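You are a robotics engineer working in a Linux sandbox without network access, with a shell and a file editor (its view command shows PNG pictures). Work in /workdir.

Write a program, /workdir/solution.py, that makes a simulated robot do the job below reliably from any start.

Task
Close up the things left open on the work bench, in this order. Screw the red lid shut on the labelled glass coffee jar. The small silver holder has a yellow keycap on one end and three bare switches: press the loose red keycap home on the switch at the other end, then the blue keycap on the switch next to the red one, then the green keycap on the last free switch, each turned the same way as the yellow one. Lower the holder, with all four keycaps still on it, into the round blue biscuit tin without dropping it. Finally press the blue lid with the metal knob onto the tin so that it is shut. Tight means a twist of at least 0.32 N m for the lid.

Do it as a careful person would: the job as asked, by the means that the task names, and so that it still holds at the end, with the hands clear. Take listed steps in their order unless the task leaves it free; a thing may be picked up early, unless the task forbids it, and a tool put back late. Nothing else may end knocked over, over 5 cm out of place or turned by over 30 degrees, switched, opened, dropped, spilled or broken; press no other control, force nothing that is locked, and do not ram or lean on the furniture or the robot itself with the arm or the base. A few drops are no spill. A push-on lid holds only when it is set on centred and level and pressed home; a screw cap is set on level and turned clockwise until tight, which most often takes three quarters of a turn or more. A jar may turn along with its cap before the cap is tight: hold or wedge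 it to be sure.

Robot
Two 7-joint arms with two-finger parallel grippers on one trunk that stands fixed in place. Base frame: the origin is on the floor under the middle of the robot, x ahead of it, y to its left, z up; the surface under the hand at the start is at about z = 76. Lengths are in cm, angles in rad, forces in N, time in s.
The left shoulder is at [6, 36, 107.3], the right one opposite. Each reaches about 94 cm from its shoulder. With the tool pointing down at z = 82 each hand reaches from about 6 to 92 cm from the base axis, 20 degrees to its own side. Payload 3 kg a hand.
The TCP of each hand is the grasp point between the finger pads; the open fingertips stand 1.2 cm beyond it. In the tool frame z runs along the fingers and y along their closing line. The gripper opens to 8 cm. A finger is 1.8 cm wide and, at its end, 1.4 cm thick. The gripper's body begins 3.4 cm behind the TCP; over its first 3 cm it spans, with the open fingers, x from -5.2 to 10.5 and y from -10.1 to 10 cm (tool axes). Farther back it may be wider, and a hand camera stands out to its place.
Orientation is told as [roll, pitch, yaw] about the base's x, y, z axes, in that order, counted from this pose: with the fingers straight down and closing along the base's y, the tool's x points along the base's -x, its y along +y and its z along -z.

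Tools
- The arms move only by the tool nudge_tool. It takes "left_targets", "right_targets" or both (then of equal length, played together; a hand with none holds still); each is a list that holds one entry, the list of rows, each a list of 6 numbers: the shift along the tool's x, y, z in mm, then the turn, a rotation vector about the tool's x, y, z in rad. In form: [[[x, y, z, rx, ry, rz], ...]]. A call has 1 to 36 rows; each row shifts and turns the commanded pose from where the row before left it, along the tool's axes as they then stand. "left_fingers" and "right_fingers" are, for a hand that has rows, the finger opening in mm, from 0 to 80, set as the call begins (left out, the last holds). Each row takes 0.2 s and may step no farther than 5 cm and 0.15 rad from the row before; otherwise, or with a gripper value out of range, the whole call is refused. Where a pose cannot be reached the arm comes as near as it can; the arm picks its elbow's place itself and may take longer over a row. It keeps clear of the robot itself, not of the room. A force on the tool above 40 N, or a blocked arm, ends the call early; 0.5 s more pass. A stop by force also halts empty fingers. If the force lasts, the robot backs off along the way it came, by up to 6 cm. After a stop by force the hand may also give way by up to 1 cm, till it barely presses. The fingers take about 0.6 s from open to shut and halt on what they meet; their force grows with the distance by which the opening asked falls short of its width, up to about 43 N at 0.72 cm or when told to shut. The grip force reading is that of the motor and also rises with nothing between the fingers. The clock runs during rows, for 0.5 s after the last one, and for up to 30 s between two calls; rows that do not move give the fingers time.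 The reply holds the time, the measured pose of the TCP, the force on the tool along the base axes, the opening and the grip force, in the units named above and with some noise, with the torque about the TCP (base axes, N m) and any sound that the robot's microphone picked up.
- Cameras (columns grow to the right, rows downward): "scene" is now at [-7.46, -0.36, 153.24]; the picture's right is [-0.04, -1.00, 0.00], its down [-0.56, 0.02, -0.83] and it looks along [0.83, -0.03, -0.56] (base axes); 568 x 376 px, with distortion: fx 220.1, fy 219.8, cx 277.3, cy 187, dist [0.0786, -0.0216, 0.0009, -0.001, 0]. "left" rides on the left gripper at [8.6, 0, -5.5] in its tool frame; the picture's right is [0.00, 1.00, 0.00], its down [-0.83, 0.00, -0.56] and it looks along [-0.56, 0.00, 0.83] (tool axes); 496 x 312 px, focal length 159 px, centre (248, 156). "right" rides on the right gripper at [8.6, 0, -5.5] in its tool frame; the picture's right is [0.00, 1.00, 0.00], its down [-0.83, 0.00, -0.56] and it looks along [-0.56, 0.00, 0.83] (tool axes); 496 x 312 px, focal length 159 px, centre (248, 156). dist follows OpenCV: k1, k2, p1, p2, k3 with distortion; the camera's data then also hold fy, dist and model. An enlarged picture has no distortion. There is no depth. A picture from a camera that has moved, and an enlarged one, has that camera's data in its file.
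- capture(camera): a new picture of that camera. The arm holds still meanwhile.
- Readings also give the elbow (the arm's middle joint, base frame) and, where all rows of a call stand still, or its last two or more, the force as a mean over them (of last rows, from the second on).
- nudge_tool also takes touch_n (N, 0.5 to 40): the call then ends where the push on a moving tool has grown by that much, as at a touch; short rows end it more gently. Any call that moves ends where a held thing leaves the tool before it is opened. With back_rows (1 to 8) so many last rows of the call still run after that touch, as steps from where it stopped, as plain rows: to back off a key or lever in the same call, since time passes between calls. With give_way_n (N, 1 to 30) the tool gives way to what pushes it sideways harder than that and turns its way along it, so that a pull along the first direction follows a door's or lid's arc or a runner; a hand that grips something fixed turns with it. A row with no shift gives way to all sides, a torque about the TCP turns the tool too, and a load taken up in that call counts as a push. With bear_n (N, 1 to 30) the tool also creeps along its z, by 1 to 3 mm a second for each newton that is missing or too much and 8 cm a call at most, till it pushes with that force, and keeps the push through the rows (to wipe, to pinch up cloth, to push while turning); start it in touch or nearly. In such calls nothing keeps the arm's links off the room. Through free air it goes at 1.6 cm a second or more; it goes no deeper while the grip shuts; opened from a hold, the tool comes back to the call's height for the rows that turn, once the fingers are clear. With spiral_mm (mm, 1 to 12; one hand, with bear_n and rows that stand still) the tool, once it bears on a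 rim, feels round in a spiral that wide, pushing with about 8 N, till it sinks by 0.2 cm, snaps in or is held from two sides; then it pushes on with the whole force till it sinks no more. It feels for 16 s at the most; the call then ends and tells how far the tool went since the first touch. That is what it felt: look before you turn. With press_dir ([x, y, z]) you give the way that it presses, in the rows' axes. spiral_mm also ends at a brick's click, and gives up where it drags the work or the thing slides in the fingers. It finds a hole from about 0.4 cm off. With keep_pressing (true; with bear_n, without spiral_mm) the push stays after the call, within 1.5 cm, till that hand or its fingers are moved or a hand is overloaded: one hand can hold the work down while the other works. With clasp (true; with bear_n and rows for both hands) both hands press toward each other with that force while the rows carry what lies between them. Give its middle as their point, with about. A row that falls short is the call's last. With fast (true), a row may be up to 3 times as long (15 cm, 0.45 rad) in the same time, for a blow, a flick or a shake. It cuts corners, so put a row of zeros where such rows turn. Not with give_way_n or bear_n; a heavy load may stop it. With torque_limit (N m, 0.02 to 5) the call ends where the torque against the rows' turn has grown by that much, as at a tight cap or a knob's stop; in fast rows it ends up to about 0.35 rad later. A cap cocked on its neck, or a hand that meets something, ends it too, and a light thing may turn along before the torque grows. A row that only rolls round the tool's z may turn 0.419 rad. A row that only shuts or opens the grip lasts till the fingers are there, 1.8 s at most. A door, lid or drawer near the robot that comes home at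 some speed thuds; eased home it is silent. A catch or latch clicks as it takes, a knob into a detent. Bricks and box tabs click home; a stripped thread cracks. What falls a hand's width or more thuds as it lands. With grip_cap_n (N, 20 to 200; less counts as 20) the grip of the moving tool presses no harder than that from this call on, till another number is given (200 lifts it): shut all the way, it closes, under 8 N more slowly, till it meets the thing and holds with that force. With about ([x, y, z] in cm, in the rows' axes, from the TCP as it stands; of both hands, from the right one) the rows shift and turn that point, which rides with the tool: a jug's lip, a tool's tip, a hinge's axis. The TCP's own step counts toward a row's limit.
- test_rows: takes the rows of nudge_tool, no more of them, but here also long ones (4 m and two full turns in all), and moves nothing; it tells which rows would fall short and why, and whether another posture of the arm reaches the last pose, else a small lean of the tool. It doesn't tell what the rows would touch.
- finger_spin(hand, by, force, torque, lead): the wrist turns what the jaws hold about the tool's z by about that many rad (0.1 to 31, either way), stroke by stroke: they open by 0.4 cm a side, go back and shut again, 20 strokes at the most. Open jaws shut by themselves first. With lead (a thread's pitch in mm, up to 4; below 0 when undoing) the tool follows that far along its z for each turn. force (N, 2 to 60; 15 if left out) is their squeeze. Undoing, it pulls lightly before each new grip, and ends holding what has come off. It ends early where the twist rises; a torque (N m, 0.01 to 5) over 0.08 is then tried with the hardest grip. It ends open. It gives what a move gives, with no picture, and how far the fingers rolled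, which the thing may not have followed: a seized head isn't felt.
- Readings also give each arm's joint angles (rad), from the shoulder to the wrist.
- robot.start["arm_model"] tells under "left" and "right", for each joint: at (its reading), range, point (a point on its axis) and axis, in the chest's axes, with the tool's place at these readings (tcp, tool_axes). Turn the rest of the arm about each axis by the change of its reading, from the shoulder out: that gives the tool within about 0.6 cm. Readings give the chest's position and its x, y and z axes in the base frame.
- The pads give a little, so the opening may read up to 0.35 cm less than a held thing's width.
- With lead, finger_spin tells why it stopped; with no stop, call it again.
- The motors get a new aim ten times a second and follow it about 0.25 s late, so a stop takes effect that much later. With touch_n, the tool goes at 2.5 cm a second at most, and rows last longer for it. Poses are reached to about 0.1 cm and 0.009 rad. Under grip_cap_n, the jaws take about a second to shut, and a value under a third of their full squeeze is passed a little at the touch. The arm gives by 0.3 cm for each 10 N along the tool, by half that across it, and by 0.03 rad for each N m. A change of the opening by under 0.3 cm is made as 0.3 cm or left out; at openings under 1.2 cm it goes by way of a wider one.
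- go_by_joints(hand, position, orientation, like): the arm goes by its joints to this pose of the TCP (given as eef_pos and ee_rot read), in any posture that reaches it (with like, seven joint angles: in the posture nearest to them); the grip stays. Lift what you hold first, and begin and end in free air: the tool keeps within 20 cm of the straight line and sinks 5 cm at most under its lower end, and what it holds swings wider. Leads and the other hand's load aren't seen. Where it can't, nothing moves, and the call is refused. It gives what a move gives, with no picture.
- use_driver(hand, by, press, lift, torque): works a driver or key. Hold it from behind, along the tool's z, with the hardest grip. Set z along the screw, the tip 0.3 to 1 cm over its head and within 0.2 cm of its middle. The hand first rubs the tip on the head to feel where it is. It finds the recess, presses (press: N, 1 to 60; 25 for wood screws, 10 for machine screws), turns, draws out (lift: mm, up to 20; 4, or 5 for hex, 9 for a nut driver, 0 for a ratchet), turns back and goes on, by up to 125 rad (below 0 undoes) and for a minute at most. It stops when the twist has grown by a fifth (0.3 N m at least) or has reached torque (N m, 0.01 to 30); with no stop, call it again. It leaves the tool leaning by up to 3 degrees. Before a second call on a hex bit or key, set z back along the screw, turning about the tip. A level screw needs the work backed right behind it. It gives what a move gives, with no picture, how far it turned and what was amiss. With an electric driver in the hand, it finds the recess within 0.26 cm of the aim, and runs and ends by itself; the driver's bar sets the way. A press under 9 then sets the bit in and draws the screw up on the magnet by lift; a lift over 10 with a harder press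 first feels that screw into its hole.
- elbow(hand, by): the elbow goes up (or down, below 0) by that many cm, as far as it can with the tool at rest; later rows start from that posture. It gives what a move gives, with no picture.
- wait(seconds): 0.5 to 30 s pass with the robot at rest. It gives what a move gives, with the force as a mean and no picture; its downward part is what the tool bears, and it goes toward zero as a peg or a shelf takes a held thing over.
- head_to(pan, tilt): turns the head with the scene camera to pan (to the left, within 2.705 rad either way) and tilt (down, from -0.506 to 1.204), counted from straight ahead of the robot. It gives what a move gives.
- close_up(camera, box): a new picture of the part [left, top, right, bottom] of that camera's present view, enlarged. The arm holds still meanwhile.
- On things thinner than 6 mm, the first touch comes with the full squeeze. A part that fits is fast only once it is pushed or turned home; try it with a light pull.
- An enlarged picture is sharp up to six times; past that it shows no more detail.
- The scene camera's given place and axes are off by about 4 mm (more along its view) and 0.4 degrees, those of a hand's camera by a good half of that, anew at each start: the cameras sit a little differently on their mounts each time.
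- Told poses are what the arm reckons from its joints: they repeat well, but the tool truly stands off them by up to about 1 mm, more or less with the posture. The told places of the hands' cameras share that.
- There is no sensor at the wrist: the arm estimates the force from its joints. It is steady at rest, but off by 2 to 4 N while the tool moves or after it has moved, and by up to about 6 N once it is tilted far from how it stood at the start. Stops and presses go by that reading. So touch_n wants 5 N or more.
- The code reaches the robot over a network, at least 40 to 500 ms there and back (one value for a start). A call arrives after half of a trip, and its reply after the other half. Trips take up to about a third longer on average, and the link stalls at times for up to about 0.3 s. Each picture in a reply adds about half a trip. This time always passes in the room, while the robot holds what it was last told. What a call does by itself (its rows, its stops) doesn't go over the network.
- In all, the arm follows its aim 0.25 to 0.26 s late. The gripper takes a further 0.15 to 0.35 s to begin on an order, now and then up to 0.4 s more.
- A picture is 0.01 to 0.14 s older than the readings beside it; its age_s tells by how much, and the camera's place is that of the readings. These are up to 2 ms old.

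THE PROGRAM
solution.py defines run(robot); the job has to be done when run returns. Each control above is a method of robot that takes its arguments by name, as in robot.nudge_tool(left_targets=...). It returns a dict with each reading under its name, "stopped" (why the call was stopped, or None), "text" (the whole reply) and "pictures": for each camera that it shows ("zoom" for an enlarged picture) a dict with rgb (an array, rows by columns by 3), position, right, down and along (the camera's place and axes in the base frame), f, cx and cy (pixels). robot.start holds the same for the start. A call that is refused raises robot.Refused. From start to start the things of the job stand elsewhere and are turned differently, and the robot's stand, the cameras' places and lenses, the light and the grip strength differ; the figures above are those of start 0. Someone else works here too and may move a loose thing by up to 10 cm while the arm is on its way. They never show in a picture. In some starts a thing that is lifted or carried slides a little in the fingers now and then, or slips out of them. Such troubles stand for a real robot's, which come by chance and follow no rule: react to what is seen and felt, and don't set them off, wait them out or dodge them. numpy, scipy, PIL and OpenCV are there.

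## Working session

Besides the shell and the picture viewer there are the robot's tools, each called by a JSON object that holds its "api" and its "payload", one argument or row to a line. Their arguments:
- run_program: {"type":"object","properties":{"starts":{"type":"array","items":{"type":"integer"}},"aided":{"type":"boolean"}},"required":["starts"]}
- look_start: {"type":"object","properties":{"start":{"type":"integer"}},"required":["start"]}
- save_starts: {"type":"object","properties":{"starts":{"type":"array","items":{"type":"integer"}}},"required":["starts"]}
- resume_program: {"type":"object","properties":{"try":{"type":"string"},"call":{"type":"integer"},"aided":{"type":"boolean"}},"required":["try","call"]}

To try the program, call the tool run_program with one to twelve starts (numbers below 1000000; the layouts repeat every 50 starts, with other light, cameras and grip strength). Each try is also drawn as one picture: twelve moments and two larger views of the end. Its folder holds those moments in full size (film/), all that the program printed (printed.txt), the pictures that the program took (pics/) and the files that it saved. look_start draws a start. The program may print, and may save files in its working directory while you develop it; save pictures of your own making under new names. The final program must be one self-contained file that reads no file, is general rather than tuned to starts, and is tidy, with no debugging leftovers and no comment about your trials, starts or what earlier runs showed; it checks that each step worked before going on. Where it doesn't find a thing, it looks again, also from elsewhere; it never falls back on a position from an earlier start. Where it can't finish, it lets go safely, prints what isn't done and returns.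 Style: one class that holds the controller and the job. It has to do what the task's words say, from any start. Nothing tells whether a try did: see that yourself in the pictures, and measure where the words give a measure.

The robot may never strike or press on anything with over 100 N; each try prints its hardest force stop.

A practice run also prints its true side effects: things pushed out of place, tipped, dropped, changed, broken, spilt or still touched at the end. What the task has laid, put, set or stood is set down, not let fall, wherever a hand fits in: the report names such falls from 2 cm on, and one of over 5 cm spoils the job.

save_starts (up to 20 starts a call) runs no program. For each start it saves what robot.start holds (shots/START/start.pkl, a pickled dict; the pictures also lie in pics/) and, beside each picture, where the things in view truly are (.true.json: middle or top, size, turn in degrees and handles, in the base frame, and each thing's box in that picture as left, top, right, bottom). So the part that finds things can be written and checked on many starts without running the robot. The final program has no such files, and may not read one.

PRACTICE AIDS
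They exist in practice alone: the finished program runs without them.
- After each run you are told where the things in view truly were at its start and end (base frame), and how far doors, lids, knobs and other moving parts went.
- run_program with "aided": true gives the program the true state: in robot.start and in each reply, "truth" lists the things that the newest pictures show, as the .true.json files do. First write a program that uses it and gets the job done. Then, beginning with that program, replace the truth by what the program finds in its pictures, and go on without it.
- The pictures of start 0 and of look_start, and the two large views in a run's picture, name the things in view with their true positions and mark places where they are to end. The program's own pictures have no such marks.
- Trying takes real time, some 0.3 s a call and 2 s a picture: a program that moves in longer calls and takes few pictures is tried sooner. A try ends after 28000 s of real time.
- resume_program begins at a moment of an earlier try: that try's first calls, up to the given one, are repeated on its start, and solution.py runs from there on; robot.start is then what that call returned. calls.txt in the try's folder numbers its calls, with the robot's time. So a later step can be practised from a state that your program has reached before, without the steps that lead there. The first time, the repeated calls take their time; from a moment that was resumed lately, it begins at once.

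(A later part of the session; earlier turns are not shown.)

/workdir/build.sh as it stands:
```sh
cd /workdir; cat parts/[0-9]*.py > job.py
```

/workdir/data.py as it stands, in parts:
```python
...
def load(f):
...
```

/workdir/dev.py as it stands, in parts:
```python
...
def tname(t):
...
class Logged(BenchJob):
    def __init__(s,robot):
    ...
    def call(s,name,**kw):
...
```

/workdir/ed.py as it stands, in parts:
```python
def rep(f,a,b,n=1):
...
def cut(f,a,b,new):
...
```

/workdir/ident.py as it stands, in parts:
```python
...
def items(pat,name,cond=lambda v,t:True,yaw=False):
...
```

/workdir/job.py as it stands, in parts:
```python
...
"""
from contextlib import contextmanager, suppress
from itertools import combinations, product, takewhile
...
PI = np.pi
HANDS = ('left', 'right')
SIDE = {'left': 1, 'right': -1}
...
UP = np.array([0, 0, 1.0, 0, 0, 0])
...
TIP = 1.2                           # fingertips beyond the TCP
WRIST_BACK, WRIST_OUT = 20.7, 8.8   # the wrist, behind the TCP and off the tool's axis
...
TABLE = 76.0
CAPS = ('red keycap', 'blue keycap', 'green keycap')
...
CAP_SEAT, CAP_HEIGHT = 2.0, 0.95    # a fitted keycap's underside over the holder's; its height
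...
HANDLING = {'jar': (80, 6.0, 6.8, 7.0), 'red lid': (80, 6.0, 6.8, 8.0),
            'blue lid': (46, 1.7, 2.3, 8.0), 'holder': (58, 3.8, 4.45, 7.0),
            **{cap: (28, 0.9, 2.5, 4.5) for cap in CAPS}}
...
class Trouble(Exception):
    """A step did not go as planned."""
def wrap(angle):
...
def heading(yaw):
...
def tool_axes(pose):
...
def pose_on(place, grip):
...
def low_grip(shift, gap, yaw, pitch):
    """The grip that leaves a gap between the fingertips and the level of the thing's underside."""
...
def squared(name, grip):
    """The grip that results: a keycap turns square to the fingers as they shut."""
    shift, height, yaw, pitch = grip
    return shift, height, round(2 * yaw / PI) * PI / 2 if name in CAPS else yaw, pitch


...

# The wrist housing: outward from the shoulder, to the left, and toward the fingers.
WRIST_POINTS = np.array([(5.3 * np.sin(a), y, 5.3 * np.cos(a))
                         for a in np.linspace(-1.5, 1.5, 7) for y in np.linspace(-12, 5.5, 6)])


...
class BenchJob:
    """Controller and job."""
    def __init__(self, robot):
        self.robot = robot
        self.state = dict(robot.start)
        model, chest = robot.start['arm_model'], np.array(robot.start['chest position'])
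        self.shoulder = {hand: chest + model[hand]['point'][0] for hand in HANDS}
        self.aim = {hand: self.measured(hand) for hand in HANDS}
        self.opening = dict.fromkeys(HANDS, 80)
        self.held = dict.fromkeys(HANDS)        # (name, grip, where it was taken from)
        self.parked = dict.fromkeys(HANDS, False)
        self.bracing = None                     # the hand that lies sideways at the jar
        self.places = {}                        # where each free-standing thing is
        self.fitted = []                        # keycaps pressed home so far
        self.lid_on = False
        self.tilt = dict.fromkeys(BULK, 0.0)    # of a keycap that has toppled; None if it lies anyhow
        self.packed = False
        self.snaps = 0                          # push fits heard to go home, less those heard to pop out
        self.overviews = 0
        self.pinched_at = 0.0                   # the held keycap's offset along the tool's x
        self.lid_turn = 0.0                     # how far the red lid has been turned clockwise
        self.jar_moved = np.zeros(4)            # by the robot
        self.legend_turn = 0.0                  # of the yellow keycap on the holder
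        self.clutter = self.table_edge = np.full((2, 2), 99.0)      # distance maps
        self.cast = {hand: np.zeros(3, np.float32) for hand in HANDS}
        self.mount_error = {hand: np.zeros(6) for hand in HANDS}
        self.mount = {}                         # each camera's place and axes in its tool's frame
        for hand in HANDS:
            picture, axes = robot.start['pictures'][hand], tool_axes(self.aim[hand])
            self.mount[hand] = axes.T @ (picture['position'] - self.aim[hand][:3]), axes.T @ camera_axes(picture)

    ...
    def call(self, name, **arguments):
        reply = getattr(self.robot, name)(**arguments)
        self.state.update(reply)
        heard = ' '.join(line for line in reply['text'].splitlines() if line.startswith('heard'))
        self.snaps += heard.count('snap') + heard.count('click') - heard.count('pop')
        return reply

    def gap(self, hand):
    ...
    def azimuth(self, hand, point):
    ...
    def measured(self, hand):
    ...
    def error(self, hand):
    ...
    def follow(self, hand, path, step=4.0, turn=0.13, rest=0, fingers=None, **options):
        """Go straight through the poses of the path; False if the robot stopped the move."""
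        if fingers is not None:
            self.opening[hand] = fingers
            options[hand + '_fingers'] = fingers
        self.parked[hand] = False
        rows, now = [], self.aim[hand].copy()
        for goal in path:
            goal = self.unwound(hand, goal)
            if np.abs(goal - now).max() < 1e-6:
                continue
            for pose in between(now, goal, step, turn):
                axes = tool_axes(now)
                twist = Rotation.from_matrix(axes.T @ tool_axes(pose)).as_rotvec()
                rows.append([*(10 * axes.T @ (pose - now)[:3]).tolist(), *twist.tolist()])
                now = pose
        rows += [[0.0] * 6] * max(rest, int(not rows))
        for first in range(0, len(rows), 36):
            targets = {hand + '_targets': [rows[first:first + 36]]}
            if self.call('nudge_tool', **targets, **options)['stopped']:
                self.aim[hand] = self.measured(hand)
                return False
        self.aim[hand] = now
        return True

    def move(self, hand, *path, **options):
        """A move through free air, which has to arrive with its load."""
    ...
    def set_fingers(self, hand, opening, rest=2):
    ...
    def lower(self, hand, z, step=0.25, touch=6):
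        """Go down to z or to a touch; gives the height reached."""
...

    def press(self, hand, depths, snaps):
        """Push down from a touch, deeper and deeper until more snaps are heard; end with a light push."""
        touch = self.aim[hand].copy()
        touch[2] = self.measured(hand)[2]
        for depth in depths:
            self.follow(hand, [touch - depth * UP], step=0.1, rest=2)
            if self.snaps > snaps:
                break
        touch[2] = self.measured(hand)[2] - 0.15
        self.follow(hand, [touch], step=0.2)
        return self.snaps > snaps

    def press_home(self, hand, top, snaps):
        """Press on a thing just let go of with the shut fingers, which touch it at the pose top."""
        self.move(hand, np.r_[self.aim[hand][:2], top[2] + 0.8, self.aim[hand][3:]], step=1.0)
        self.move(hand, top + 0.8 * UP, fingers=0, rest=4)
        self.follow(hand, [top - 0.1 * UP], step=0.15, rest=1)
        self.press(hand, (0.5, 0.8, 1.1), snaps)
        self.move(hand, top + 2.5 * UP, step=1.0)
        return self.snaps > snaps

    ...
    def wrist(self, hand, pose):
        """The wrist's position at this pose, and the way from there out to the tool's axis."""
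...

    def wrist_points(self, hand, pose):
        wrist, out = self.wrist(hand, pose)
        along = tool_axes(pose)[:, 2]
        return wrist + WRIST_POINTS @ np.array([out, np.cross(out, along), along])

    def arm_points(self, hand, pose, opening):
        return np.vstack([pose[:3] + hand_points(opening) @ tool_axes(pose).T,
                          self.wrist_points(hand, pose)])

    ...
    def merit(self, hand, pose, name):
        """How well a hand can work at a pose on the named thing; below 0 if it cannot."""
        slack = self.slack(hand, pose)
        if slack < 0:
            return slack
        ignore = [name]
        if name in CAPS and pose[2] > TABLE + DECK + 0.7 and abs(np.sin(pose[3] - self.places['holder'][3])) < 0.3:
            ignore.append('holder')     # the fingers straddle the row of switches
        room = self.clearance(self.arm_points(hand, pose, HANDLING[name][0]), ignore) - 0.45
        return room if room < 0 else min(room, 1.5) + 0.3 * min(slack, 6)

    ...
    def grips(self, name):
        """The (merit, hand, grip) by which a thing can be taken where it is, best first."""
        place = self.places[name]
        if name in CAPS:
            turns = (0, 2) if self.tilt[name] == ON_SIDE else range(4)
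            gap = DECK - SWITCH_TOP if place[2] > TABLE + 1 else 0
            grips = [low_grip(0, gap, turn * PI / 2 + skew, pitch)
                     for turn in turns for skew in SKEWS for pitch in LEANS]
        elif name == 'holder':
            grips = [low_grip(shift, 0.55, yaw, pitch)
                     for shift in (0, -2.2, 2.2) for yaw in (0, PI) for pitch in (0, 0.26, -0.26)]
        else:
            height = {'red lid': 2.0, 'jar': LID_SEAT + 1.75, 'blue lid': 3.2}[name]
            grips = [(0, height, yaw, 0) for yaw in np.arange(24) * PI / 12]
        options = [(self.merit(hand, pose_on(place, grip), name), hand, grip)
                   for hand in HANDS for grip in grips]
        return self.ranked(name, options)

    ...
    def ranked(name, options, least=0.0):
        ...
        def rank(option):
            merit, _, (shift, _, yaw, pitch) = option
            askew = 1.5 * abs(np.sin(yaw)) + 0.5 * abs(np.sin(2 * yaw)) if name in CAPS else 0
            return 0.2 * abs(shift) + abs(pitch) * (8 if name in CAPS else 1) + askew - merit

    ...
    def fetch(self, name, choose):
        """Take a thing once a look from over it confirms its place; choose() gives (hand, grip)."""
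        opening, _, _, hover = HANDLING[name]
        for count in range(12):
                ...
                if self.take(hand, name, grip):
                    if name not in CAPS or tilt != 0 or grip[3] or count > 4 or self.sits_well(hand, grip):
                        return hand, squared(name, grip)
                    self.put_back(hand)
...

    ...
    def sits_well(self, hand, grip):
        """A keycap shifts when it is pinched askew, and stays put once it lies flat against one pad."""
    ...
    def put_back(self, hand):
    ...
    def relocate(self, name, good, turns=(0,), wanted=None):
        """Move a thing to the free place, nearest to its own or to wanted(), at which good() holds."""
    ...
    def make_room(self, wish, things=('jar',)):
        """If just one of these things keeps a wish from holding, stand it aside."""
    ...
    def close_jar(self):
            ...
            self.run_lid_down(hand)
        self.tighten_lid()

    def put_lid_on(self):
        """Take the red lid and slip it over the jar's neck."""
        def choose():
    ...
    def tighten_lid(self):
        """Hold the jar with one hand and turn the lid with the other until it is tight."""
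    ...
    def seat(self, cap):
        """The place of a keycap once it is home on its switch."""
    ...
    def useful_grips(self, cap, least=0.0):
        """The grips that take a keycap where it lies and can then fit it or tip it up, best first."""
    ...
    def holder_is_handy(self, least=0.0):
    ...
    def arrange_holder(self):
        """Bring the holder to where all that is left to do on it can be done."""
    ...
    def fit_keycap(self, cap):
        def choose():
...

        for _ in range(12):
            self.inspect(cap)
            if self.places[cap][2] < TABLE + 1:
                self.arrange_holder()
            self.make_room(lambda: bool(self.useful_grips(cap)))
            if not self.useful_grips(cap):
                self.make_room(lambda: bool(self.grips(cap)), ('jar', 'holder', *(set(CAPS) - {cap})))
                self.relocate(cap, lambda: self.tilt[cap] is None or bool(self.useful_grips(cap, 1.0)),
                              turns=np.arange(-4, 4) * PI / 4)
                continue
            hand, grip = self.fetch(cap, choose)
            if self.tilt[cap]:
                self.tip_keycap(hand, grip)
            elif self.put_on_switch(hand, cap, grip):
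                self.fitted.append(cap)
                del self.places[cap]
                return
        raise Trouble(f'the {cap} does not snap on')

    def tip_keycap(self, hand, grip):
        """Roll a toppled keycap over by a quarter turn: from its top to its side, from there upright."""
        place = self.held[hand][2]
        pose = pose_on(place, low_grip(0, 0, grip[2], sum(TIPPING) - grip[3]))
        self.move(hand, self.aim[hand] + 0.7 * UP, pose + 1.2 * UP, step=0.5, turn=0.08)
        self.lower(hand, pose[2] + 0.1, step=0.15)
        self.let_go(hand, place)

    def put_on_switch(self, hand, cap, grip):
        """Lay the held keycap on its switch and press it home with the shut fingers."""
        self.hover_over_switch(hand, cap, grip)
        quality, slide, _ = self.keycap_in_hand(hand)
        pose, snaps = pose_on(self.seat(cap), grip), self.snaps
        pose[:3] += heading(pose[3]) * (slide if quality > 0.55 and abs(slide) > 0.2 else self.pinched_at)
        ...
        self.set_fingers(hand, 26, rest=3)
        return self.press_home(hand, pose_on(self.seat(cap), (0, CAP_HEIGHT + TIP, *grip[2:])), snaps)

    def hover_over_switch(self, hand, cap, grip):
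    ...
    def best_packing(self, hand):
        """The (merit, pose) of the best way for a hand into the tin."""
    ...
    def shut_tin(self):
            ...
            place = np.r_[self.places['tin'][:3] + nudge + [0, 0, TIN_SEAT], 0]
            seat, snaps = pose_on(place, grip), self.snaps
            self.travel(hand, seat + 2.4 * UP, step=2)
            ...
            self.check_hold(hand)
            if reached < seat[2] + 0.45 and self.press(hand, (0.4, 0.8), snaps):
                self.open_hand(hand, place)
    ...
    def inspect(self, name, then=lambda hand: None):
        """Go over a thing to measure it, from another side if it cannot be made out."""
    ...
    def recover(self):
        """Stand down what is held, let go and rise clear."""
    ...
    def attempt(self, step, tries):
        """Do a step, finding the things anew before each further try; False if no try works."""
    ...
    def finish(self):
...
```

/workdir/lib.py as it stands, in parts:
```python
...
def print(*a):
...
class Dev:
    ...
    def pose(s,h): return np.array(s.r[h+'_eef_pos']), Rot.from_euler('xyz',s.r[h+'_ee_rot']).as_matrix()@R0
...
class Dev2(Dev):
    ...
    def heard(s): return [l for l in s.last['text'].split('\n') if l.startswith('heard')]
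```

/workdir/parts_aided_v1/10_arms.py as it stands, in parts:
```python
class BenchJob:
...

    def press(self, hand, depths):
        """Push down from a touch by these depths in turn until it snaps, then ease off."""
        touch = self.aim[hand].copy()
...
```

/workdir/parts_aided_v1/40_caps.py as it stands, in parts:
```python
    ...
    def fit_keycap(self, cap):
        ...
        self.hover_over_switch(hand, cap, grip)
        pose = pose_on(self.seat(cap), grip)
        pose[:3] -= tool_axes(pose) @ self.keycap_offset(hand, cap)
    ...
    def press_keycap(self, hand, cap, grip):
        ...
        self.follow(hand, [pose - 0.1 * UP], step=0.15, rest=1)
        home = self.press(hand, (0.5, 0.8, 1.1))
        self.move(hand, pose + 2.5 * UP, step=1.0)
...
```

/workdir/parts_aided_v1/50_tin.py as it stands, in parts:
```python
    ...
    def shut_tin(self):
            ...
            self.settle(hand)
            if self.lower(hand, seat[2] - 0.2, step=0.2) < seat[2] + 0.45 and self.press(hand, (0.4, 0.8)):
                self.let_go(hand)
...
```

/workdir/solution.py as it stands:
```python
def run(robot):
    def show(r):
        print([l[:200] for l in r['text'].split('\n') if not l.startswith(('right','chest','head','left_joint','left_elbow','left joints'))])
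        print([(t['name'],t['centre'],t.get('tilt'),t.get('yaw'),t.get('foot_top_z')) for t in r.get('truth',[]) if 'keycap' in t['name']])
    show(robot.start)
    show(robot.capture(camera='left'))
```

```bash
cd /workdir; cat > lab5.py <<'E'
import dev,pickle
from dev import *
def revive(robot,n=0):
    st=pickle.load(open('/workdir/shots/%d/start.pkl'%n,'rb'))
    s=Logged.__new__(Logged); s.n=0; s.bias={h:np.zeros(3) for h in HANDS}; s.true={}; s.touched=set()
    class R:
        start=st
    BenchJob.__init__(s,R); R.Refused=robot.Refused
    class P:
        start=st; Refused=robot.Refused
        def __getattr__(self,k): return getattr(robot,k)
    s.robot=P(); s.call('wait',seconds=.5); s.aim={h:s.measured(h) for h in HANDS}
    return s
def show(s,tag):
    r=s.call('capture',camera='left'); T={tname(t):t for t in r['truth'] if 'size' in t}
    print(tag,s.measured('left'),s.gap('left'),s.state['left_grasp_force'],s.state['left_contact_force'],s.snaps,[(k[0],T[k]['centre'],T[k]['tilt'],T[k]['yaw'],T[k]['foot_top_z'][0]) for k in ('green keycap','holder') if k in T])
def run(robot):
    s=revive(robot); h='left'; yaw=s.aim[h][3]
    s.set_fingers(h,28,rest=3); show(s,'start')
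    for rise in (.35,.2,0):
        t=s.true['green keycap']['centre']; pose=np.r_[t[0]-.03,t[1]-.1,77.6+TIP,yaw,0,0]
        s.move(h,pose+3*UP); s.lower(h,pose[2]+.35,step=.45,touch=9); s.set_fingers(h,19.5)
        for depth in (0.3, 0.55, 0.8):
            s.follow(h,[pose-depth*UP],step=.12,rest=1)
            if s.error(h)[2]<-.12: break
        pose[2]=s.measured(h)[2]-.04+rise; s.follow(h,[pose],rest=1); s.set_fingers(h,14.5,rest=3); show(s,'pinched %s'%rise)
        s.follow(h,[pose+.55*UP],step=.25,rest=2); show(s,'lift')
        s.follow(h,[pose+1.5*UP],step=.25,rest=2); show(s,'lift more')
        s.lower(h,pose[2],step=.15); s.set_fingers(h,28,rest=3); show(s,'down')
E
echo "import sys; sys.path.insert(0,'/workdir')
from lab5 import run" > solution.py
```

```text
(no output)
```

{"api": "resume_program", "payload": {
  "try": "044_start39",
  "call": 316,
  "aided": true
}}

```text
start 39: the program ran to its end; ended at 597 s after 45 calls; force stops 0; side effects: sampler is still touched; picture: runs/050_start39/film.png
truly, at the start (base frame, cm): coffee jar middle [53.9, 46.9, 84.1], turned -155.0 degrees; keycap holder middle [66.5, 4.5, 77.0], turned -11.0 degrees; biscuit tin middle [65.0, -22.0, 80.2], turned -90.0 degrees; microfibre cloth middle [90.9, 32.4, 127.0], its own corners [[77.4, 49.3, 122.8], [77.9, 17.1, 122.3], [106.2, 16.1, 127.4], [106.4, 48.5, 127.3]], 94% lying open; test button middle [70.0, 31.2, 78.1], slid to -0.0 (shut 0.0, open 0.2); cell tester middle [70.0, 29.0, 77.8], turned -90.0 degrees; charger switch middle [72.0, 41.6, 78.9], turned to 10.0 degrees (shut 10.0, open -10.0); red keycap middle [64.0, 15.0, 76.5], turned 0.0 degrees; lid middle [45.5, -11.0, 77.7], turned -90.0 degrees; blue keycap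 middle [56.0, 15.0, 76.5], turned 0.0 degrees; lid middle [44.0, 19.0, 77.3], turned -90.0 degrees; power bank box middle [87.8, 4.4, 136.5], turned -69.0 degrees; cell charger middle [77.0, 45.0, 78.1], turned -90.0 degrees; rechargeable cell middle [85.9, 31.8, 76.9], turned 7.0 degrees; rechargeable cell middle [86.2, 28.9, 76.9], turned 7.0 degrees; rechargeable cell middle [85.5, 34.7, 76.9], turned 7.0 degrees
truly, at the end (base frame, cm): coffee jar middle [54.1, 46.8, 84.1], turned -154.0 degrees; keycap holder middle [66.7, 3.8, 77.0], turned -12.0 degrees; biscuit tin middle [65.0, -22.0, 80.2], turned -90.0 degrees; green keycap middle [68.0, 3.5, 78.4], turned -11.0 degrees; yellow keycap middle [70.5, 3.0, 78.4], turned -12.0 degrees; blue keycap middle [65.5, 4.1, 78.4], turned -13.0 degrees; red keycap middle [62.9, 4.6, 78.4], turned -12.0 degrees; cell tester middle [70.0, 29.0, 77.8], turned -90.0 degrees; lid middle [45.5, -11.0, 77.7], turned -90.0 degrees; black memory module middle [95.0, 1.7, 78.4], turned -90.0 degrees; white memory module middle [95.0, -1.1, 78.4], turned -90.0 degrees; spare mainboard middle [95.0, 6.0, 77.6], turned -90.0 degrees; antistatic mat middle [95.7, 6.5, 76.1], turned -90.0 degrees; ramekin middle [89.0, -15.5, 78.3], turned -90.0 degrees; rechargeable cell middle [86.2, 28.9, 76.9], turned 7.0 degrees; cross screwdriver middle [40.0, -60.0, 77.5], turned -90.0 degrees
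truly, parts that move: test button slides from 0 (shut) to 2 (open) mm: -0 at the start, -0 to -0 on the way, -0 at the end; charger switch turns from 10 (shut) to -10 (open) degrees: 10 at the start, 10 to 10 on the way, 10 at the end; tester bay spring slides from 0 (shut) to 3 (open) mm: -0 at the start, -0 to -0 on the way, -0 at the end
start [67.83  4.   82.64 -3.33 -0.   -0.  ] 2.81 0.1 [-0.6, -0.2, 0.0] 0 [('g', [67.9, 3.9, 78.4], 0, -11.0, 77.9), ('h', [66.5, 4.3, 77.0], 0, -10.0, 76.0)]
pinched 0.35 [67.78  3.79 79.15 -3.33  0.    0.  ] 1.63 12.6 [0.8, -1.1, 0.8] 1 [('g', [67.9, 3.8, 78.5], 2, -10.0, 78.0), ('h', [66.6, 4.0, 77.0], 1, -11.0, 76.0)]
lift [67.83  3.81 79.56 -3.33  0.    0.  ] 1.63 11.9 [0.2, -1.6, -1.2] 1 [('g', [67.9, 3.8, 78.9], 2, -10.0, 78.4), ('h', [66.6, 4.1, 77.4], 2, -11.0, 76.3)]
lift more [67.83  3.78 80.64 -3.33  0.    0.  ] 1.63 12.5 [0.0, -1.1, -0.1] 1 [('g', [67.9, 3.7, 80.0], 2, -10.0, 79.5), ('h', [66.6, 4.0, 78.5], 2, -11.0, 77.4)]
down [67.88  3.76 79.1  -3.33  0.    0.  ] 2.83 0.1 [0.6, -0.3, 3.0] 1 [('g', [68.0, 3.7, 78.5], 0, -11.0, 78.0), ('h', [66.7, 4.0, 77.0], 0, -12.0, 76.0)]
pinched 0.2 [67.93  3.56 79.01 -3.33  0.    0.  ] 1.63 11.9 [0.8, -0.6, 1.4] 1 [('g', [67.9, 3.6, 78.5], 0, -11.0, 78.0), ('h', [66.7, 3.8, 77.0], 0, -12.0, 76.0)]
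lift [67.9   3.6  79.45 -3.33  0.    0.  ] 1.63 12.2 [1.2, -0.6, -1.5] 1 [('g', [67.9, 3.6, 78.9], 0, -11.0, 78.4), ('h', [66.7, 3.9, 77.4], 0, -12.0, 76.4)]
lift more [67.93  3.61 80.51 -3.33  0.    0.  ] 1.63 12.2 [0.3, -0.1, -1.8] 1 [('g', [67.9, 3.6, 79.9], 0, -11.0, 79.5), ('h', [66.7, 3.9, 78.5], 0, -12.0, 77.5)]
down [67.98  3.58 79.03 -3.33  0.    0.  ] 2.83 0.1 [1.9, -0.6, 1.5] 1 [('g', [68.0, 3.6, 78.5], 0, -11.0, 78.0), ('h', [66.7, 3.8, 77.0], 0, -12.0, 76.0)]
pinched 0 [67.97  3.44 78.85 -3.33  0.    0.  ] 1.63 11.9 [0.9, -0.4, 1.3] 1 [('g', [68.0, 3.4, 78.5], 0, -11.0, 78.0), ('h', [66.7, 3.7, 77.0], 0, -12.0, 76.0)]
lift [67.93  3.48 79.28 -3.33  0.    0.  ] 1.63 12.6 [0.6, 0.3, -1.9] 1 [('g', [67.9, 3.5, 78.9], 0, -11.0, 78.4), ('h', [66.7, 3.7, 77.4], 0, -12.0, 76.4)]
lift more [67.96  3.45 80.31 -3.33  0.    0.  ] 1.63 12.1 [0.5, 0.5, -1.2] 1 [('g', [68.0, 3.5, 79.9], 0, -11.0, 79.4), ('h', [66.7, 3.7, 78.4], 0, -12.0, 77.4)]
down [68.    3.48 78.86 -3.33  0.    0.  ] 2.83 0.1 [1.7, -1.2, 4.3] 1 [('g', [68.0, 3.5, 78.4], 0, -11.0, 78.0), ('h', [66.7, 3.8, 77.0], 0, -12.0, 76.0)]
```

```bash
cd /workdir; cat > wr.py <<'E'
import pickle,glob,numpy as np,kin,job
from job import *
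np.set_printoptions(precision=2,suppress=True,linewidth=200)
class S(BenchJob):
    def __init__(s): s.shoulder={'left':np.array([6,36,107.3]),'right':np.array([6,-36,107.3])}
s=S(); R_=[]
for f in glob.glob('runs/04[135]_*/p*_z_*.pkl'):
    p=pickle.load(open(f,'rb')); h=p['camera']; s.state=p['state']; pose=s.measured(h)
    P,R,pts,axs=kin.fk(h,s.state[h+'_joint angles']); along=R[:,2]; out=np.cross(along,axs[5]); w,o=s.wrist(h,pose)
    ang=lambda o:SIDE[h]*np.arctan2(np.cross(o,out)@-along,o@out)
    d=pts[5]-s.shoulder[h]; fa=axs[4]; slope=np.arcsin(-fa[2])
    b=pose[:3]-WRIST_BACK*along; o2=b-s.shoulder[h]-[0,0,45]; o2-=o2@along*along; o2/=np.linalg.norm(o2)
    R_.append((SIDE[h],pose[4],np.linalg.norm(d),ang(o),ang(o2),slope,pose[2],np.arccos(fa@along)))
R_=np.array(R_); np.save('/tmp/wr.npy',R_)
for sd in (1,-1):
    for nm,m in (('upright',abs(R_[:,1])<.1),('pitched',abs(R_[:,1])>.1)):
        r=R_[m&(R_[:,0]==sd)]
        if len(r): print(sd,nm,len(r),'model',np.percentile(r[:,3],[0,2,25,50,75,98,100]),'steep',np.percentile(r[:,4],[0,2,25,50,75,98,100]))
for lo in range(30,72,6):
    r=R_[(R_[:,2]>lo)&(R_[:,2]<lo+6)]
    if len(r): print(lo,len(r),'slope',np.percentile(r[:,5],[0,5,50,95,100]),'dev',np.percentile(r[:,3],[0,5,50,95,100]))
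E
python wr.py
```

```text
1 upright 969 model [-0.65 -0.38 -0.15 -0.05  0.04  0.2   0.36] steep [-0.65 -0.38 -0.15 -0.05  0.04  0.2   0.36]
1 pitched 26 model [-0.51 -0.48 -0.14 -0.07  0.06  0.38  0.39] steep [-0.65 -0.53 -0.23 -0.17 -0.    0.19  0.25]
-1 upright 227 model [-0.51 -0.41 -0.26 -0.1   0.02  0.24  0.34] steep [-0.51 -0.41 -0.26 -0.1   0.02  0.24  0.34]
-1 pitched 209 model [-0.53 -0.51 -0.4  -0.38 -0.29  0.33  0.54] steep [-0.5  -0.41 -0.29 -0.27 -0.18  0.22  0.39]
30 50 slope [-1.17 -1.15 -0.79  0.28  1.11] dev [-0.24 -0.17  0.    0.19  0.24]
36 59 slope [-1.11 -1.1  -0.78  1.05  1.07] dev [-0.22 -0.06  0.02  0.11  0.17]
42 82 slope [-1.19 -1.12 -0.76  0.99  1.02] dev [-0.57 -0.26 -0.    0.16  0.26]
48 147 slope [-1.13 -1.1  -1.    0.78  0.92] dev [-0.65 -0.42 -0.07  0.2   0.34]
54 260 slope [-1.02 -0.95 -0.83  0.83  0.98] dev [-0.51 -0.3  -0.06  0.18  0.37]
60 655 slope [-0.88 -0.81 -0.66  0.72  0.89] dev [-0.53 -0.42 -0.16  0.11  0.54]
66 166 slope [-0.7  -0.66 -0.56  0.58  0.62] dev [-0.44 -0.31 -0.13  0.04  0.27]
```

```bash
cd /workdir; cat ed.py jf.py; cp -r parts parts_044; cp job.py job_044.py; cat > /tmp/e.py <<'E'
import sys; sys.path.insert(0,'/workdir')
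from ed import *
rep('00','''# The wrist housing: outward from the shoulder, to the left, and toward the fingers.
WRIST_POINTS = np.array([(5.3 * np.sin(a), y, 5.3 * np.cos(a))
                         for a in np.linspace(-1.5, 1.5, 7) for y in np.linspace(-12, 5.5, 6)])
''','''# The wrist housing, which swings about the tool's axis as the elbow drifts:
# outward from the shoulder, toward the other arm, and toward the fingers.
WRIST_POINTS = np.array([(5.3 * np.sin(a) - WRIST_OUT) * heading(swing) + inward * heading(swing + PI / 2)
                         + [WRIST_OUT, 0, 5.3 * np.cos(a)] for swing in (-0.3, 0.1, 0.5)
                         for a in np.linspace(-1.4, 1.4, 5) for inward in np.linspace(-5.5, 12, 5)])
''')
rep('20','''    def wrist_points(self, hand, pose):
        wrist, out = self.wrist(hand, pose)
        along = tool_axes(pose)[:, 2]
        return wrist + WRIST_POINTS @ np.array([out, np.cross(out, along), along])
''','''    def wrist_points(self, hand, pose):
        """Points on the wrist and on the forearm, which rises from it toward the shoulder."""
        wrist, out = self.wrist(hand, pose)
        along = tool_axes(pose)[:, 2]
        points = wrist + WRIST_POINTS @ np.array([out, SIDE[hand] * np.cross(along, out), along])
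        rising = [0, 0, 0.55] - heading(self.azimuth(hand, wrist))
        return np.vstack([points + back * rising for back in (0, 5, 10)])
''')
E
python /tmp/e.py; sh build.sh; cat > pk.py <<'E'
import pickle,glob,numpy as np,job,job_044,time
np.set_printoptions(precision=2,suppress=True,linewidth=200)
def make(J,f):
    s=J.BenchJob.__new__(J.BenchJob); s.shoulder={'left':np.array([6,36,107.3]),'right':np.array([6,-36,107.3])}
    s.clutter,s.table_edge,s.places=pickle.load(open(f,'rb')); s.fitted=[]; s.tilt=dict.fromkeys(J.BULK,0.); s.legend_turn=0; s.blocked=[]; s.held=dict.fromkeys(J.HANDS); return s
def maps():
    out={}
    for d in sorted(glob.glob('runs/0[34]*_start*')):
        fs=sorted(glob.glob(d+'/map*.pkl'))
        if fs: out[int(d.split('start')[1])%50]=fs[0]
    return dict(sorted(out.items()))
if __name__=='__main__':
  for k,f in maps().items():
    row=[]
    for J in (job_044,job):
        s=make(J,f); s.places.pop('red lid',0); s.places[('red keycap')]=s.places['red keycap']
        t=time.time(); m,p=s.best_packing('right'); ml=s.best_packing('left')[0]
        row.append('%5.1f yaw %.2f L %5.1f handy %d'%(m,p[3],ml,s.holder_is_handy())+' '+''.join(str(int(bool(s.useful_grips(c)))) for c in J.CAPS)+' %.2fs'%(time.time()-t))
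    print(k,s.places['tin'][:2],s.places['jar'][:2],*row,sep=' | ')
E
python pk.py
```

```text
def rep(f,a,b,n=1):
    p='/workdir/parts/'+f if not f.startswith('/') else f
    import glob
    p=glob.glob(p+'*')[0]; s=open(p).read()
    assert s.count(a)>=1,(f,a[:60])
    assert n!=1 or s.count(a)==1,('many',f,a[:60])
    open(p,'w').write(s.replace(a,b))
def cut(f,a,b,new):
    import glob
    p=glob.glob('/workdir/parts/'+f+'*')[0]; s=open(p).read()
    i=s.index(a); j=s.index(b,i) if b else len(s)
    open(p,'w').write(s[:i]+new+s[j:])
import glob,pickle,numpy as np,job
from job import *
seen={}
for d in sorted(glob.glob('runs/03[6-9]*')+glob.glob('runs/04[01]*')):
    fs=sorted(glob.glob(d+'/map*.pkl'))
    if not fs: continue
    b=BenchJob.__new__(BenchJob); b.clutter,b.table_edge,b.places=pickle.load(open(fs[0],'rb'))
    j=b.places['jar']; p=next(b.free_places('jar',j))
    seen.setdefault(int(d.split('start')[1])%50,[]).append('%.1f(%.1f)'%(np.linalg.norm(p[:2]-j[:2]),b.clearance(b.footprint('jar',j),['jar'])))
for k in sorted(seen): print(k,*seen[k],end=' | ')
0 | [ 69.75 -17.  ] | [53.78 33.12] |   2.2 yaw 5.50 L  -1.1 handy 1 110 0.14s |   2.3 yaw 5.50 L  -1.1 handy 1 110 0.15s
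1 | [ 70. -17.] | [54.21 52.44] |   2.4 yaw 5.24 L  -1.2 handy 1 110 0.14s |   2.3 yaw 5.50 L  -1.2 handy 1 110 0.15s
2 | [ 70. -17.] | [54.95 48.77] |   2.4 yaw 5.24 L  -1.2 handy 1 110 0.13s |   2.3 yaw 5.50 L  -1.2 handy 1 110 0.16s
3 | [ 70.25 -22.5 ] | [59.03 44.89] |   2.3 yaw 5.24 L  -3.2 handy 0 110 0.14s |   2.2 yaw 5.24 L  -3.2 handy 0 110 0.16s
4 | [ 69.75 -17.  ] | [53.64 48.93] |   2.2 yaw 5.50 L  -1.1 handy 1 110 0.13s |   2.3 yaw 5.50 L  -1.1 handy 1 110 0.15s
5 | [ 65.25 -17.25] | [55.5  28.74] |   3.3 yaw 2.36 L   0.5 handy 1 000 0.14s |   3.3 yaw 2.36 L   0.5 handy 1 000 0.16s
6 | [ 70.   -27.25] | [48.38 26.9 ] |   2.1 yaw 4.97 L  -4.7 handy 1 110 0.14s |   2.1 yaw 4.97 L  -4.7 handy 1 110 0.15s
7 | [ 70.25 -22.5 ] | [47.34 34.77] |   2.3 yaw 5.24 L  -3.2 handy 1 010 0.13s |   2.2 yaw 5.24 L  -3.2 handy 1 010 0.15s
8 | [ 64.5  -22.25] | [40.68 30.02] |   3.2 yaw 2.36 L  -1.0 handy 1 110 0.14s |   3.2 yaw 2.36 L  -1.0 handy 1 110 0.16s
9 | [ 70.  -27.5] | [63.94 37.74] |   2.4 yaw 4.97 L  -4.8 handy 0 010 0.12s |   2.2 yaw 4.97 L  -4.8 handy 0 010 0.14s
10 | [ 75.  -17.5] | [56.21 50.9 ] |   1.2 yaw 5.24 L  -3.2 handy 0 110 0.11s |   1.2 yaw 5.24 L  -3.2 handy 0 110 0.12s
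11 | [ 70.  -22.5] | [78.02 17.62] |   2.3 yaw 5.24 L  -3.1 handy 0 110 0.12s |   2.2 yaw 5.24 L  -3.1 handy 0 110 0.14s
12 | [ 65.25 -27.  ] | [57.46 27.92] |   2.1 yaw 4.97 L  -2.9 handy 1 110 0.14s |   2.1 yaw 4.97 L  -2.9 handy 1 110 0.16s
13 | [ 70.25 -17.  ] | [46.05 35.81] |   2.4 yaw 2.36 L  -1.3 handy 1 110 0.11s |   2.4 yaw 2.36 L  -1.3 handy 1 110 0.13s
14 | [ 70.25 -17.25] | [78.87 21.25] |   2.2 yaw 5.50 L  -1.3 handy 1 110 0.11s |   2.3 yaw 5.50 L  -1.3 handy 1 110 0.14s
15 | [ 70. -22.] | [58.56 22.33] |   2.3 yaw 5.24 L  -2.9 handy 1 000 0.13s |   2.2 yaw 5.24 L  -2.9 handy 1 000 0.15s
16 | [ 65.25 -27.  ] | [50.72 41.58] |   2.1 yaw 4.97 L  -2.9 handy 0 110 0.14s |   2.1 yaw 4.97 L  -2.9 handy 0 110 0.16s
17 | [ 75.25 -27.25] | [68.65 37.54] |   2.1 yaw 4.97 L  -6.6 handy 0 000 0.11s |   2.1 yaw 4.97 L  -6.6 handy 0 000 0.12s
18 | [ 64.75 -22.25] | [40.34 29.49] |   3.3 yaw 2.36 L  -1.1 handy 1 110 0.14s |   3.3 yaw 2.36 L  -1.1 handy 1 110 0.16s
19 | [ 70. -22.] | [58.51 30.79] |   2.3 yaw 5.24 L  -2.9 handy 1 110 0.13s |   2.2 yaw 5.24 L  -2.9 handy 1 110 0.15s
20 | [ 70.   -16.75] | [55.93 42.85] |   2.4 yaw 5.24 L  -1.1 handy 1 110 0.12s |   2.3 yaw 5.50 L  -1.1 handy 1 110 0.14s
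21 | [ 75.   -27.25] | [48.71 29.23] |   2.0 yaw 5.24 L  -6.5 handy 0 000 0.11s |   2.0 yaw 5.24 L  -6.5 handy 0 000 0.13s
22 | [ 70. -17.] | [50.14 38.02] |   2.4 yaw 5.24 L  -1.2 handy 1 110 0.12s |   2.3 yaw 5.50 L  -1.2 handy 1 110 0.13s
23 | [ 70.   -17.25] | [66.69 46.84] |   2.4 yaw 5.24 L  -1.2 handy 0 110 0.12s |   2.3 yaw 5.50 L  -1.2 handy 0 110 0.13s
24 | [ 70.  -22.5] | [51.09 37.13] |   2.3 yaw 5.24 L  -3.1 handy 1 110 0.12s |   2.2 yaw 5.24 L  -3.1 handy 1 110 0.14s
25 | [ 74.75 -17.5 ] | [49.22 40.57] |   1.3 yaw 5.24 L  -3.1 handy 0 110 0.10s |   1.3 yaw 5.24 L  -3.1 handy 0 110 0.12s
26 | [ 70.25 -22.5 ] | [59.39 45.53] |   2.3 yaw 5.24 L  -3.2 handy 1 110 0.12s |   2.2 yaw 5.24 L  -3.2 handy 1 110 0.15s
27 | [ 64.75 -17.  ] | [53.57 49.94] |   3.3 yaw 2.36 L   0.7 handy 1 110 0.13s |   3.3 yaw 2.36 L   0.7 handy 1 110 0.15s
28 | [ 70.25 -27.  ] | [57.78 25.72] |   2.4 yaw 4.97 L  -4.7 handy 0 010 0.12s |   2.2 yaw 4.97 L  -4.7 handy 0 010 0.14s
29 | [ 70. -22.] | [43.66 39.27] |   2.3 yaw 5.24 L  -2.9 handy 1 110 0.12s |   2.2 yaw 5.24 L  -2.9 handy 1 110 0.15s
32 | [ 70.  -22.5] | [50.97  7.58] |   2.3 yaw 5.24 L  -3.1 handy 0 000 0.13s |   2.2 yaw 5.24 L  -3.1 handy 0 100 0.15s
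39 | [ 64.5 -22.5] | [53.82 46.84] |   3.3 yaw 2.36 L  -1.1 handy 1 110 0.14s |   3.3 yaw 2.36 L  -1.1 handy 1 110 0.15s
```

```bash
cd /workdir; cat runs/0[234]*/log.txt | grep -o "stopped in row [0-9]* ([a-z]* hand): [^']*" | sed 's/stopped in row [0-9]* ([a-z]* hand): //; s/[0-9.]\+/N/g' | cut -c1-70 | sort | uniq -c | sort -rn | head -20; grep -l "arm was blocked" runs/*/log.txt; grep -h "N) \|above 40\|over 40\|force limit" runs/04*/log.txt | sed 's/  */ /g' | cut -c1-260 | head
```

```text
    565 the force on the tool changed by as much as was asked; the commanded p
    215 the torque grew by the amount asked; the commanded pose is now the mea
     72 the arm was blocked (forearm on something outside); the commanded pose
     62 the held thing left the tool; the commanded pose is now the measured o
     55 the force on the tool passed its limit at N N (the readings are from a
      9 the force on the tool change []
runs/045_start32/log.txt
```

```bash
cd /workdir; cat > /tmp/a.py <<'E'
import sys; sys.path.insert(0,'/workdir')
from pk import *
for k,f in maps().items():
    s=make(job,f); H,T=s.places['holder'],s.places['tin']
    print(k,(H[:2]-T[:2]+[70,-17]),'%.2f'%H[3],'D %.1f'%np.linalg.norm(H[:2]-T[:2]),len(s.grips('holder')),(s.places['jar'][:2]-T[:2]+[70,-17]))
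E
python /tmp/a.py
```

```text
0 [71.  8.] 6.11 D 25.0 24 [54.03 33.12]
1 [67.75  6.25] 3.49 D 23.4 30 [54.21 52.44]
2 [67.25  8.25] 3.32 D 25.4 30 [54.95 48.77]
3 [68.5  11.25] 4.01 D 28.3 24 [58.78 50.39]
4 [71.75  6.25] 3.32 D 23.3 18 [53.89 48.93]
5 [68.5 10. ] 2.97 D 27.0 34 [60.25 28.99]
6 [71.5   8.75] 0.52 D 25.8 28 [48.38 37.15]
7 [64.   13.25] 0.52 D 30.8 32 [47.09 40.27]
8 [72.25 13.  ] 3.49 D 30.1 30 [46.18 35.27]
9 [69. 14.] 0.35 D 31.0 32 [63.94 48.24]
10 [73.  7.] 6.11 D 24.2 8 [51.21 51.4 ]
11 [75.  6.] 6.11 D 23.5 18 [78.02 23.12]
12 [71.   13.25] 0.00 D 30.3 34 [62.21 37.92]
13 [69.25 11.75] 3.84 D 28.8 26 [45.8  35.81]
14 [71.25  7.75] 3.67 D 24.8 24 [78.62 21.5 ]
15 [72.5   7.75] 6.11 D 24.9 24 [58.56 27.33]
16 [74. 18.] 4.54 D 35.2 8 [55.47 51.58]
17 [70.75 11.25] 4.19 D 28.3 4 [63.4  47.79]
18 [74.    2.75] 4.71 D 20.2 9 [45.59 34.74]
19 [68.25 12.25] 0.17 D 29.3 28 [58.51 35.79]
20 [65.   11.75] 0.17 D 29.2 28 [55.93 42.6 ]
21 [74.  9.] 1.05 D 26.3 2 [43.71 39.48]
22 [70.75  7.5 ] 0.00 D 24.5 24 [50.14 38.02]
23 [74.25 10.75] 2.79 D 28.1 14 [66.69 47.09]
24 [63.5 10. ] 0.17 D 27.8 36 [51.09 42.63]
25 [71.5  7.5] 5.76 D 24.5 10 [44.47 41.07]
26 [68.25  8.75] 5.59 D 25.8 33 [59.14 51.03]
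27 [73.    9.25] 2.97 D 26.4 28 [58.82 49.94]
28 [73.5 14. ] 3.32 D 31.2 22 [57.53 35.72]
29 [68.75 10.5 ] 5.41 D 27.5 27 [43.66 44.27]
32 [67.75 13.75] 0.00 D 30.8 8 [50.97 13.08]
39 [71.5   9.75] 6.11 D 26.8 34 [59.32 52.34]
```

```bash
cd /workdir; grep -h "passed its limit" runs/04[13]*/log.txt runs/03[6-9]*/log.txt | awk '{print $4}' | sort | uniq -c; grep -h -B3 -A1 "passed its limit" runs/043*/log.txt | sed 's/  */ /g' | cut -c1-230 | head -50
```

```text
      3 pinch_keycap<take<fetch
      1 set_fingers<let_go<put_back
      1 set_fingers<open_hand<let_go
      1 set_fingers<open_hand<shut_tin
      7 set_fingers<pinch_keycap<take
315 607.5 r lower<shut_tin<_run_code [ 69.95 -27.06 86.38 0. 0. 0. ] F [0.6, -0.9, -0.9] Tz -0.07 g 2.0 42.0 ([70.0, -27.0, 84.9], 0) ['stopped in row 13 (right hand): the force on the tool changed by as much as was asked; the com
316 609.3 r press<shut_tin<_run_code [ 69.89 -27.08 86.28 0. 0. 0. ] F [-2.1, -1.6, 6.1] Tz 0.26 g 2.0 41.6 ([70.0, -27.0, 84.8], 0) ['heard: snap']
317 610.1 r press<shut_tin<_run_code [ 69.89 -27.08 86.28 0. 0. 0. ] F [0.0, -1.5, 1.8] Tz 0.27 g 2.0 42.5 ([70.0, -27.0, 84.8], 0) 
318 611.2 r set_fingers<open_hand<shut_tin [ 69.85 -27.04 86.12 0. 0. -0. ] F [2.1, -1.1, 1.0] Tz -0.02 g 4.29 0.0 ['stopped in row 1 (right hand): the force on the tool passed its limit at 40 N (the readings are from after the']
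319 612.4 r press_home<shut_tin<_run_code [ 69.86 -27.04 88.35 0. 0. -0. ] F [0.8, -0.3, -2.5] Tz 0.08 g 4.29 0.0 
--
259 594.5 l lower<take<fetch [68.99 -1.85 77.83 -0.83 -0.4 0. ] F [0.5, 1.0, 1.7] Tz 0.01 g 2.84 0.0 
260 595.5 l settle<take<fetch [69.07 -1.84 77.85 -0.83 -0.41 0. ] F [-0.2, 1.4, 1.0] Tz -0.04 g 2.84 0.0 
261 596.9 l set_fingers<pinch_keycap<take [69.05 -1.8 77.8 -0.83 -0.4 0. ] F [-0.7, 0.5, 0.5] Tz 0.07 g 1.94 0.0 
262 598.8 l pinch_keycap<take<fetch [69.11 -1.81 77.49 -0.83 -0.4 0. ] F [-0.2, 0.8, 2.9] Tz 0.11 g 1.94 0.1 ['stopped in row 6 (left hand): the force on the tool passed its limit at 40 N (the readings are from after the ']
263 600.8 l pinch_keycap<take<fetch [69.09 -1.82 77.48 -0.83 -0.4 0. ] F [-4.9, 5.6, 14.1] Tz 0.02 g 1.94 0.1 
```

```bash
cd /workdir; cat > /tmp/e.py <<'E'
import sys; sys.path.insert(0,'/workdir')
from ed import *
rep('10','''        self.snaps = 0                          # push fits heard to go home, less those heard to pop out
''','''        self.snapped = False                    # whether the push fit at hand has been heard to go home
        self.blocked = []                       # (hand, pose) at which an arm has met something
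''')
rep('10','''        self.snaps += heard.count('snap') + heard.count('click') - heard.count('pop')
''','''        for sound in re.findall('snap|click|pop', heard):
            self.snapped = sound != 'pop'
''')
rep('00','''from contextlib''','''import re
from contextlib''')
rep('10','''            if self.call('nudge_tool', **targets, **options)['stopped']:
                self.aim[hand] = self.measured(hand)
''','''            stopped = self.call('nudge_tool', **targets, **options)['stopped']
            if stopped:
                if 'arm was blocked' in stopped:
                    self.blocked.append((hand, now))
                self.aim[hand] = self.measured(hand)
''')
rep('10','''    def press(self, hand, depths, snaps):
        """Push down from a touch, deeper and deeper until more snaps are heard; end with a light push."""''','''    def press(self, hand, depths):
        """Push down from a touch, deeper and deeper until it snaps; end with a light push."""''')
rep('10','''            if self.snaps > snaps:
                break''','''            if self.snapped:
                break''')
rep('10','return self.snaps > snaps','return self.snapped',2)
rep('10','def press_home(self, hand, top, snaps):','def press_home(self, hand, top):')
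rep('10','(0.5, 0.8, 1.1), snaps)','(0.5, 0.8, 1.1))')
rep('20','''        if slack < 0:
            return slack
''','''        if slack < 0:
            return slack
        for other, blocked in self.blocked:
            if other == hand and np.linalg.norm(np.r_[(pose - blocked)[:2], 8 * wrap(pose - blocked)[3:]]) < 2.5:
                return -1.0
''')
rep('20','''                     for shift in (0, -2.2, 2.2) for yaw in (0, PI) for pitch in (0, 0.26, -0.26)]
''','''                     for shift in (0, -2.2, 2.2) for yaw in (0, PI) for pitch in (0, 0.26, -0.26)]
            if np.linalg.norm((place - self.places['tin'])[:2]) < 21:     # only askew does the palm pass the tin
                grips += [low_grip(shift, 0.55, yaw + skew, 0)
                          for shift in (-4.4, 4.4) for yaw in (0, PI) for skew in (-0.5, 0.5)]
''')
rep('20','''            askew = 1.5 * abs(np.sin(yaw)) + 0.5 * abs(np.sin(2 * yaw)) if name in CAPS else 0
''','''            askew = (1.5 * abs(np.sin(yaw)) + 0.5 * abs(np.sin(2 * yaw))) * (name in (*CAPS, 'holder'))
''')
rep('00','''    """The grip that results: a keycap turns square to the fingers as they shut."""''','''    """The grip that results: a keycap or the holder turns square to the fingers as they shut."""''')
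rep('00','PI / 2 if name in CAPS else yaw, pitch',"PI / 2 if name in (*CAPS, 'holder') else yaw, pitch")
rep('00',"'holder': (58, 3.8","'holder': (64, 3.8")
rep('20','''                    if name not in CAPS or tilt != 0 or grip[3] or count > 4 or self.sits_well(hand, grip):
''','''                    if (name not in CAPS or self.snapped or tilt != 0 or grip[3] or count > 4
                            or self.sits_well(hand, grip)):
''')
cut('40','''        for _ in range(12):
            self.inspect(cap)''','''    def tip_keycap''','''        for _ in range(12):
            if self.snapped:
                self.snapped = False
                self.fitted.append(cap)
                del self.places[cap]
                return
            self.inspect(cap)
            if self.places[cap][2] < TABLE + 1:
                self.arrange_holder()
            self.make_room(lambda: bool(self.useful_grips(cap)))
            if not self.useful_grips(cap):
                self.make_room(lambda: bool(self.grips(cap)), ('jar', 'holder', *(set(CAPS) - {cap})))
                self.relocate(cap, lambda: self.tilt[cap] is None or bool(self.useful_grips(cap, 1.0)),
                              turns=np.arange(-4, 4) * PI / 4)
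                continue
            hand, grip = self.fetch(cap, choose)
            if self.tilt[cap]:
                self.tip_keycap(hand, grip)
                continue
            if self.snapped:    # one that lay on its switch can go home as it is pinched
                self.put_back(hand)
            else:
                self.lay_on_switch(hand, cap, grip)
            self.press_home(hand, pose_on(self.seat(cap), (0, CAP_HEIGHT + TIP, *grip[2:])))
        raise Trouble(f'the {cap} does not snap on')

''')
rep('40','''    def put_on_switch(self, hand, cap, grip):
        """Lay the held keycap on its switch and press it home with the shut fingers."""
''','''    def lay_on_switch(self, hand, cap, grip):
''')
rep('40','pose, snaps = pose_on(self.seat(cap), grip), self.snaps','pose = pose_on(self.seat(cap), grip)')
rep('40','''        return self.press_home(hand, pose_on(self.seat(cap), (0, CAP_HEIGHT + TIP, *grip[2:])), snaps)
''','')
rep('50','seat, snaps = pose_on(place, grip), self.snaps','seat, self.snapped = pose_on(place, grip), False')
rep('50','(0.4, 0.8), snaps)','(0.4, 0.8))')
rep('50','*grip[2:])), snaps)','*grip[2:])))')
rep('30','''        self.tighten_lid()

''','''        self.tighten_lid()
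        self.snapped = False

''')
E
python /tmp/e.py; sh build.sh; grep -n "snaps" job.py dev.py; sed -i 's/put_on_switch/lay_on_switch/' chk.py; sed -i 's/,s.snaps,/,s.snapped,/' lab5.py; python pk.py | cut -d'|' -f1,4,5 | awk '{print $1,$9,$10,$19,$20}' | tr '\n' ';'
cat > /tmp/a.py <<'E'
import sys; sys.path.insert(0,'/workdir')
from pk import *
s=make(job,maps()[39]); T=s.places['tin']
for c in job.CAPS+('red lid',): del s.places[c]
for D in (21,20,19,18,17,16,15):
    row=[]
    for yaw in np.arange(-3,4)*np.pi/8:
        s.places['holder']=np.r_[T[0]+2,T[1]+D,76,yaw]; row.append(len(s.grips('holder')))
    print(D,row)
E
python /tmp/a.py
```

```text
job.py:561:        """Push down from a touch, deeper and deeper until it snaps; end with a light push."""
0 1 110 1 110;1 1 110 1 110;2 1 110 1 110;3 0 110 0 110;4 1 110 1 110;5 1 000 1 000;6 1 110 1 110;7 1 010 1 010;8 1 110 1 110;9 0 010 0 010;10 0 110 0 110;11 0 110 0 110;12 1 110 1 110;13 1 110 1 110;14 1 110 1 110;15 1 000 1 000;16 0 110 0 110;17 0 000 0 000;18 1 110 1 110;19 1 110 1 110;20 1 110 1 110;21 0 000 0 000;22 1 110 1 110;23 0 110 0 110;24 1 110 1 110;25 0 110 0 110;26 1 110 1 110;27 1 110 1 110;28 0 010 0 010;29 1 110 1 110;32 0 000 0 100;39 1 110 1 110;21 [25, 30, 28, 36, 28, 30, 21]
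20 [31, 36, 19, 14, 30, 33, 25]
19 [28, 29, 11, 8, 19, 32, 22]
18 [25, 25, 3, 4, 11, 28, 19]
17 [20, 10, 2, 4, 5, 17, 16]
16 [16, 6, 2, 2, 1, 11, 13]
15 [13, 6, 2, 1, 1, 7, 10]
```

```bash
cd /workdir; cat > lab6.py <<'E'
from lab5 import *
def run(robot):
    s=revive(robot); s.lid_on=True; s.opening={h:10*s.gap(h) for h in HANDS}
    s.fitted=list(CAPS[:2]) if s.state['clock']<600 else list(CAPS)
    s.recover()
    steps=[('survey',s.survey,2),('legend',lambda:s.inspect('holder',s.read_legend),3)]
    if len(s.fitted)==2: steps+=[('green',lambda:s.fit_keycap(CAPS[2]),4)]
    steps+=[('pack',s.pack_holder,3),('shut',s.shut_tin,3)]
    for n,f,k in steps: print(n,s.attempt(f,k))
    s.finish()
E
echo "import sys; sys.path.insert(0,'/workdir')
from lab6 import run" > solution.py; sed -n 498,515p runs/044_start39/calls.txt | tr '\n' ';'
```

```text
498 817.2 s nudge_tool;499 819.2 s nudge_tool;500 819.3 s close_up;501 823.2 s nudge_tool;502 824.9 s nudge_tool;503 827.5 s nudge_tool;504 831.3 s nudge_tool;505 832.1 s nudge_tool;506 832.2 s capture;507 837.6 s nudge_tool;508 837.7 s capture;509 840.4 s nudge_tool;510 840.5 s capture;511 844.0 s nudge_tool;512 844.1 s capture;513 847.6 s nudge_tool;514 847.6 s capture;515 851.1 s nudge_tool;
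```

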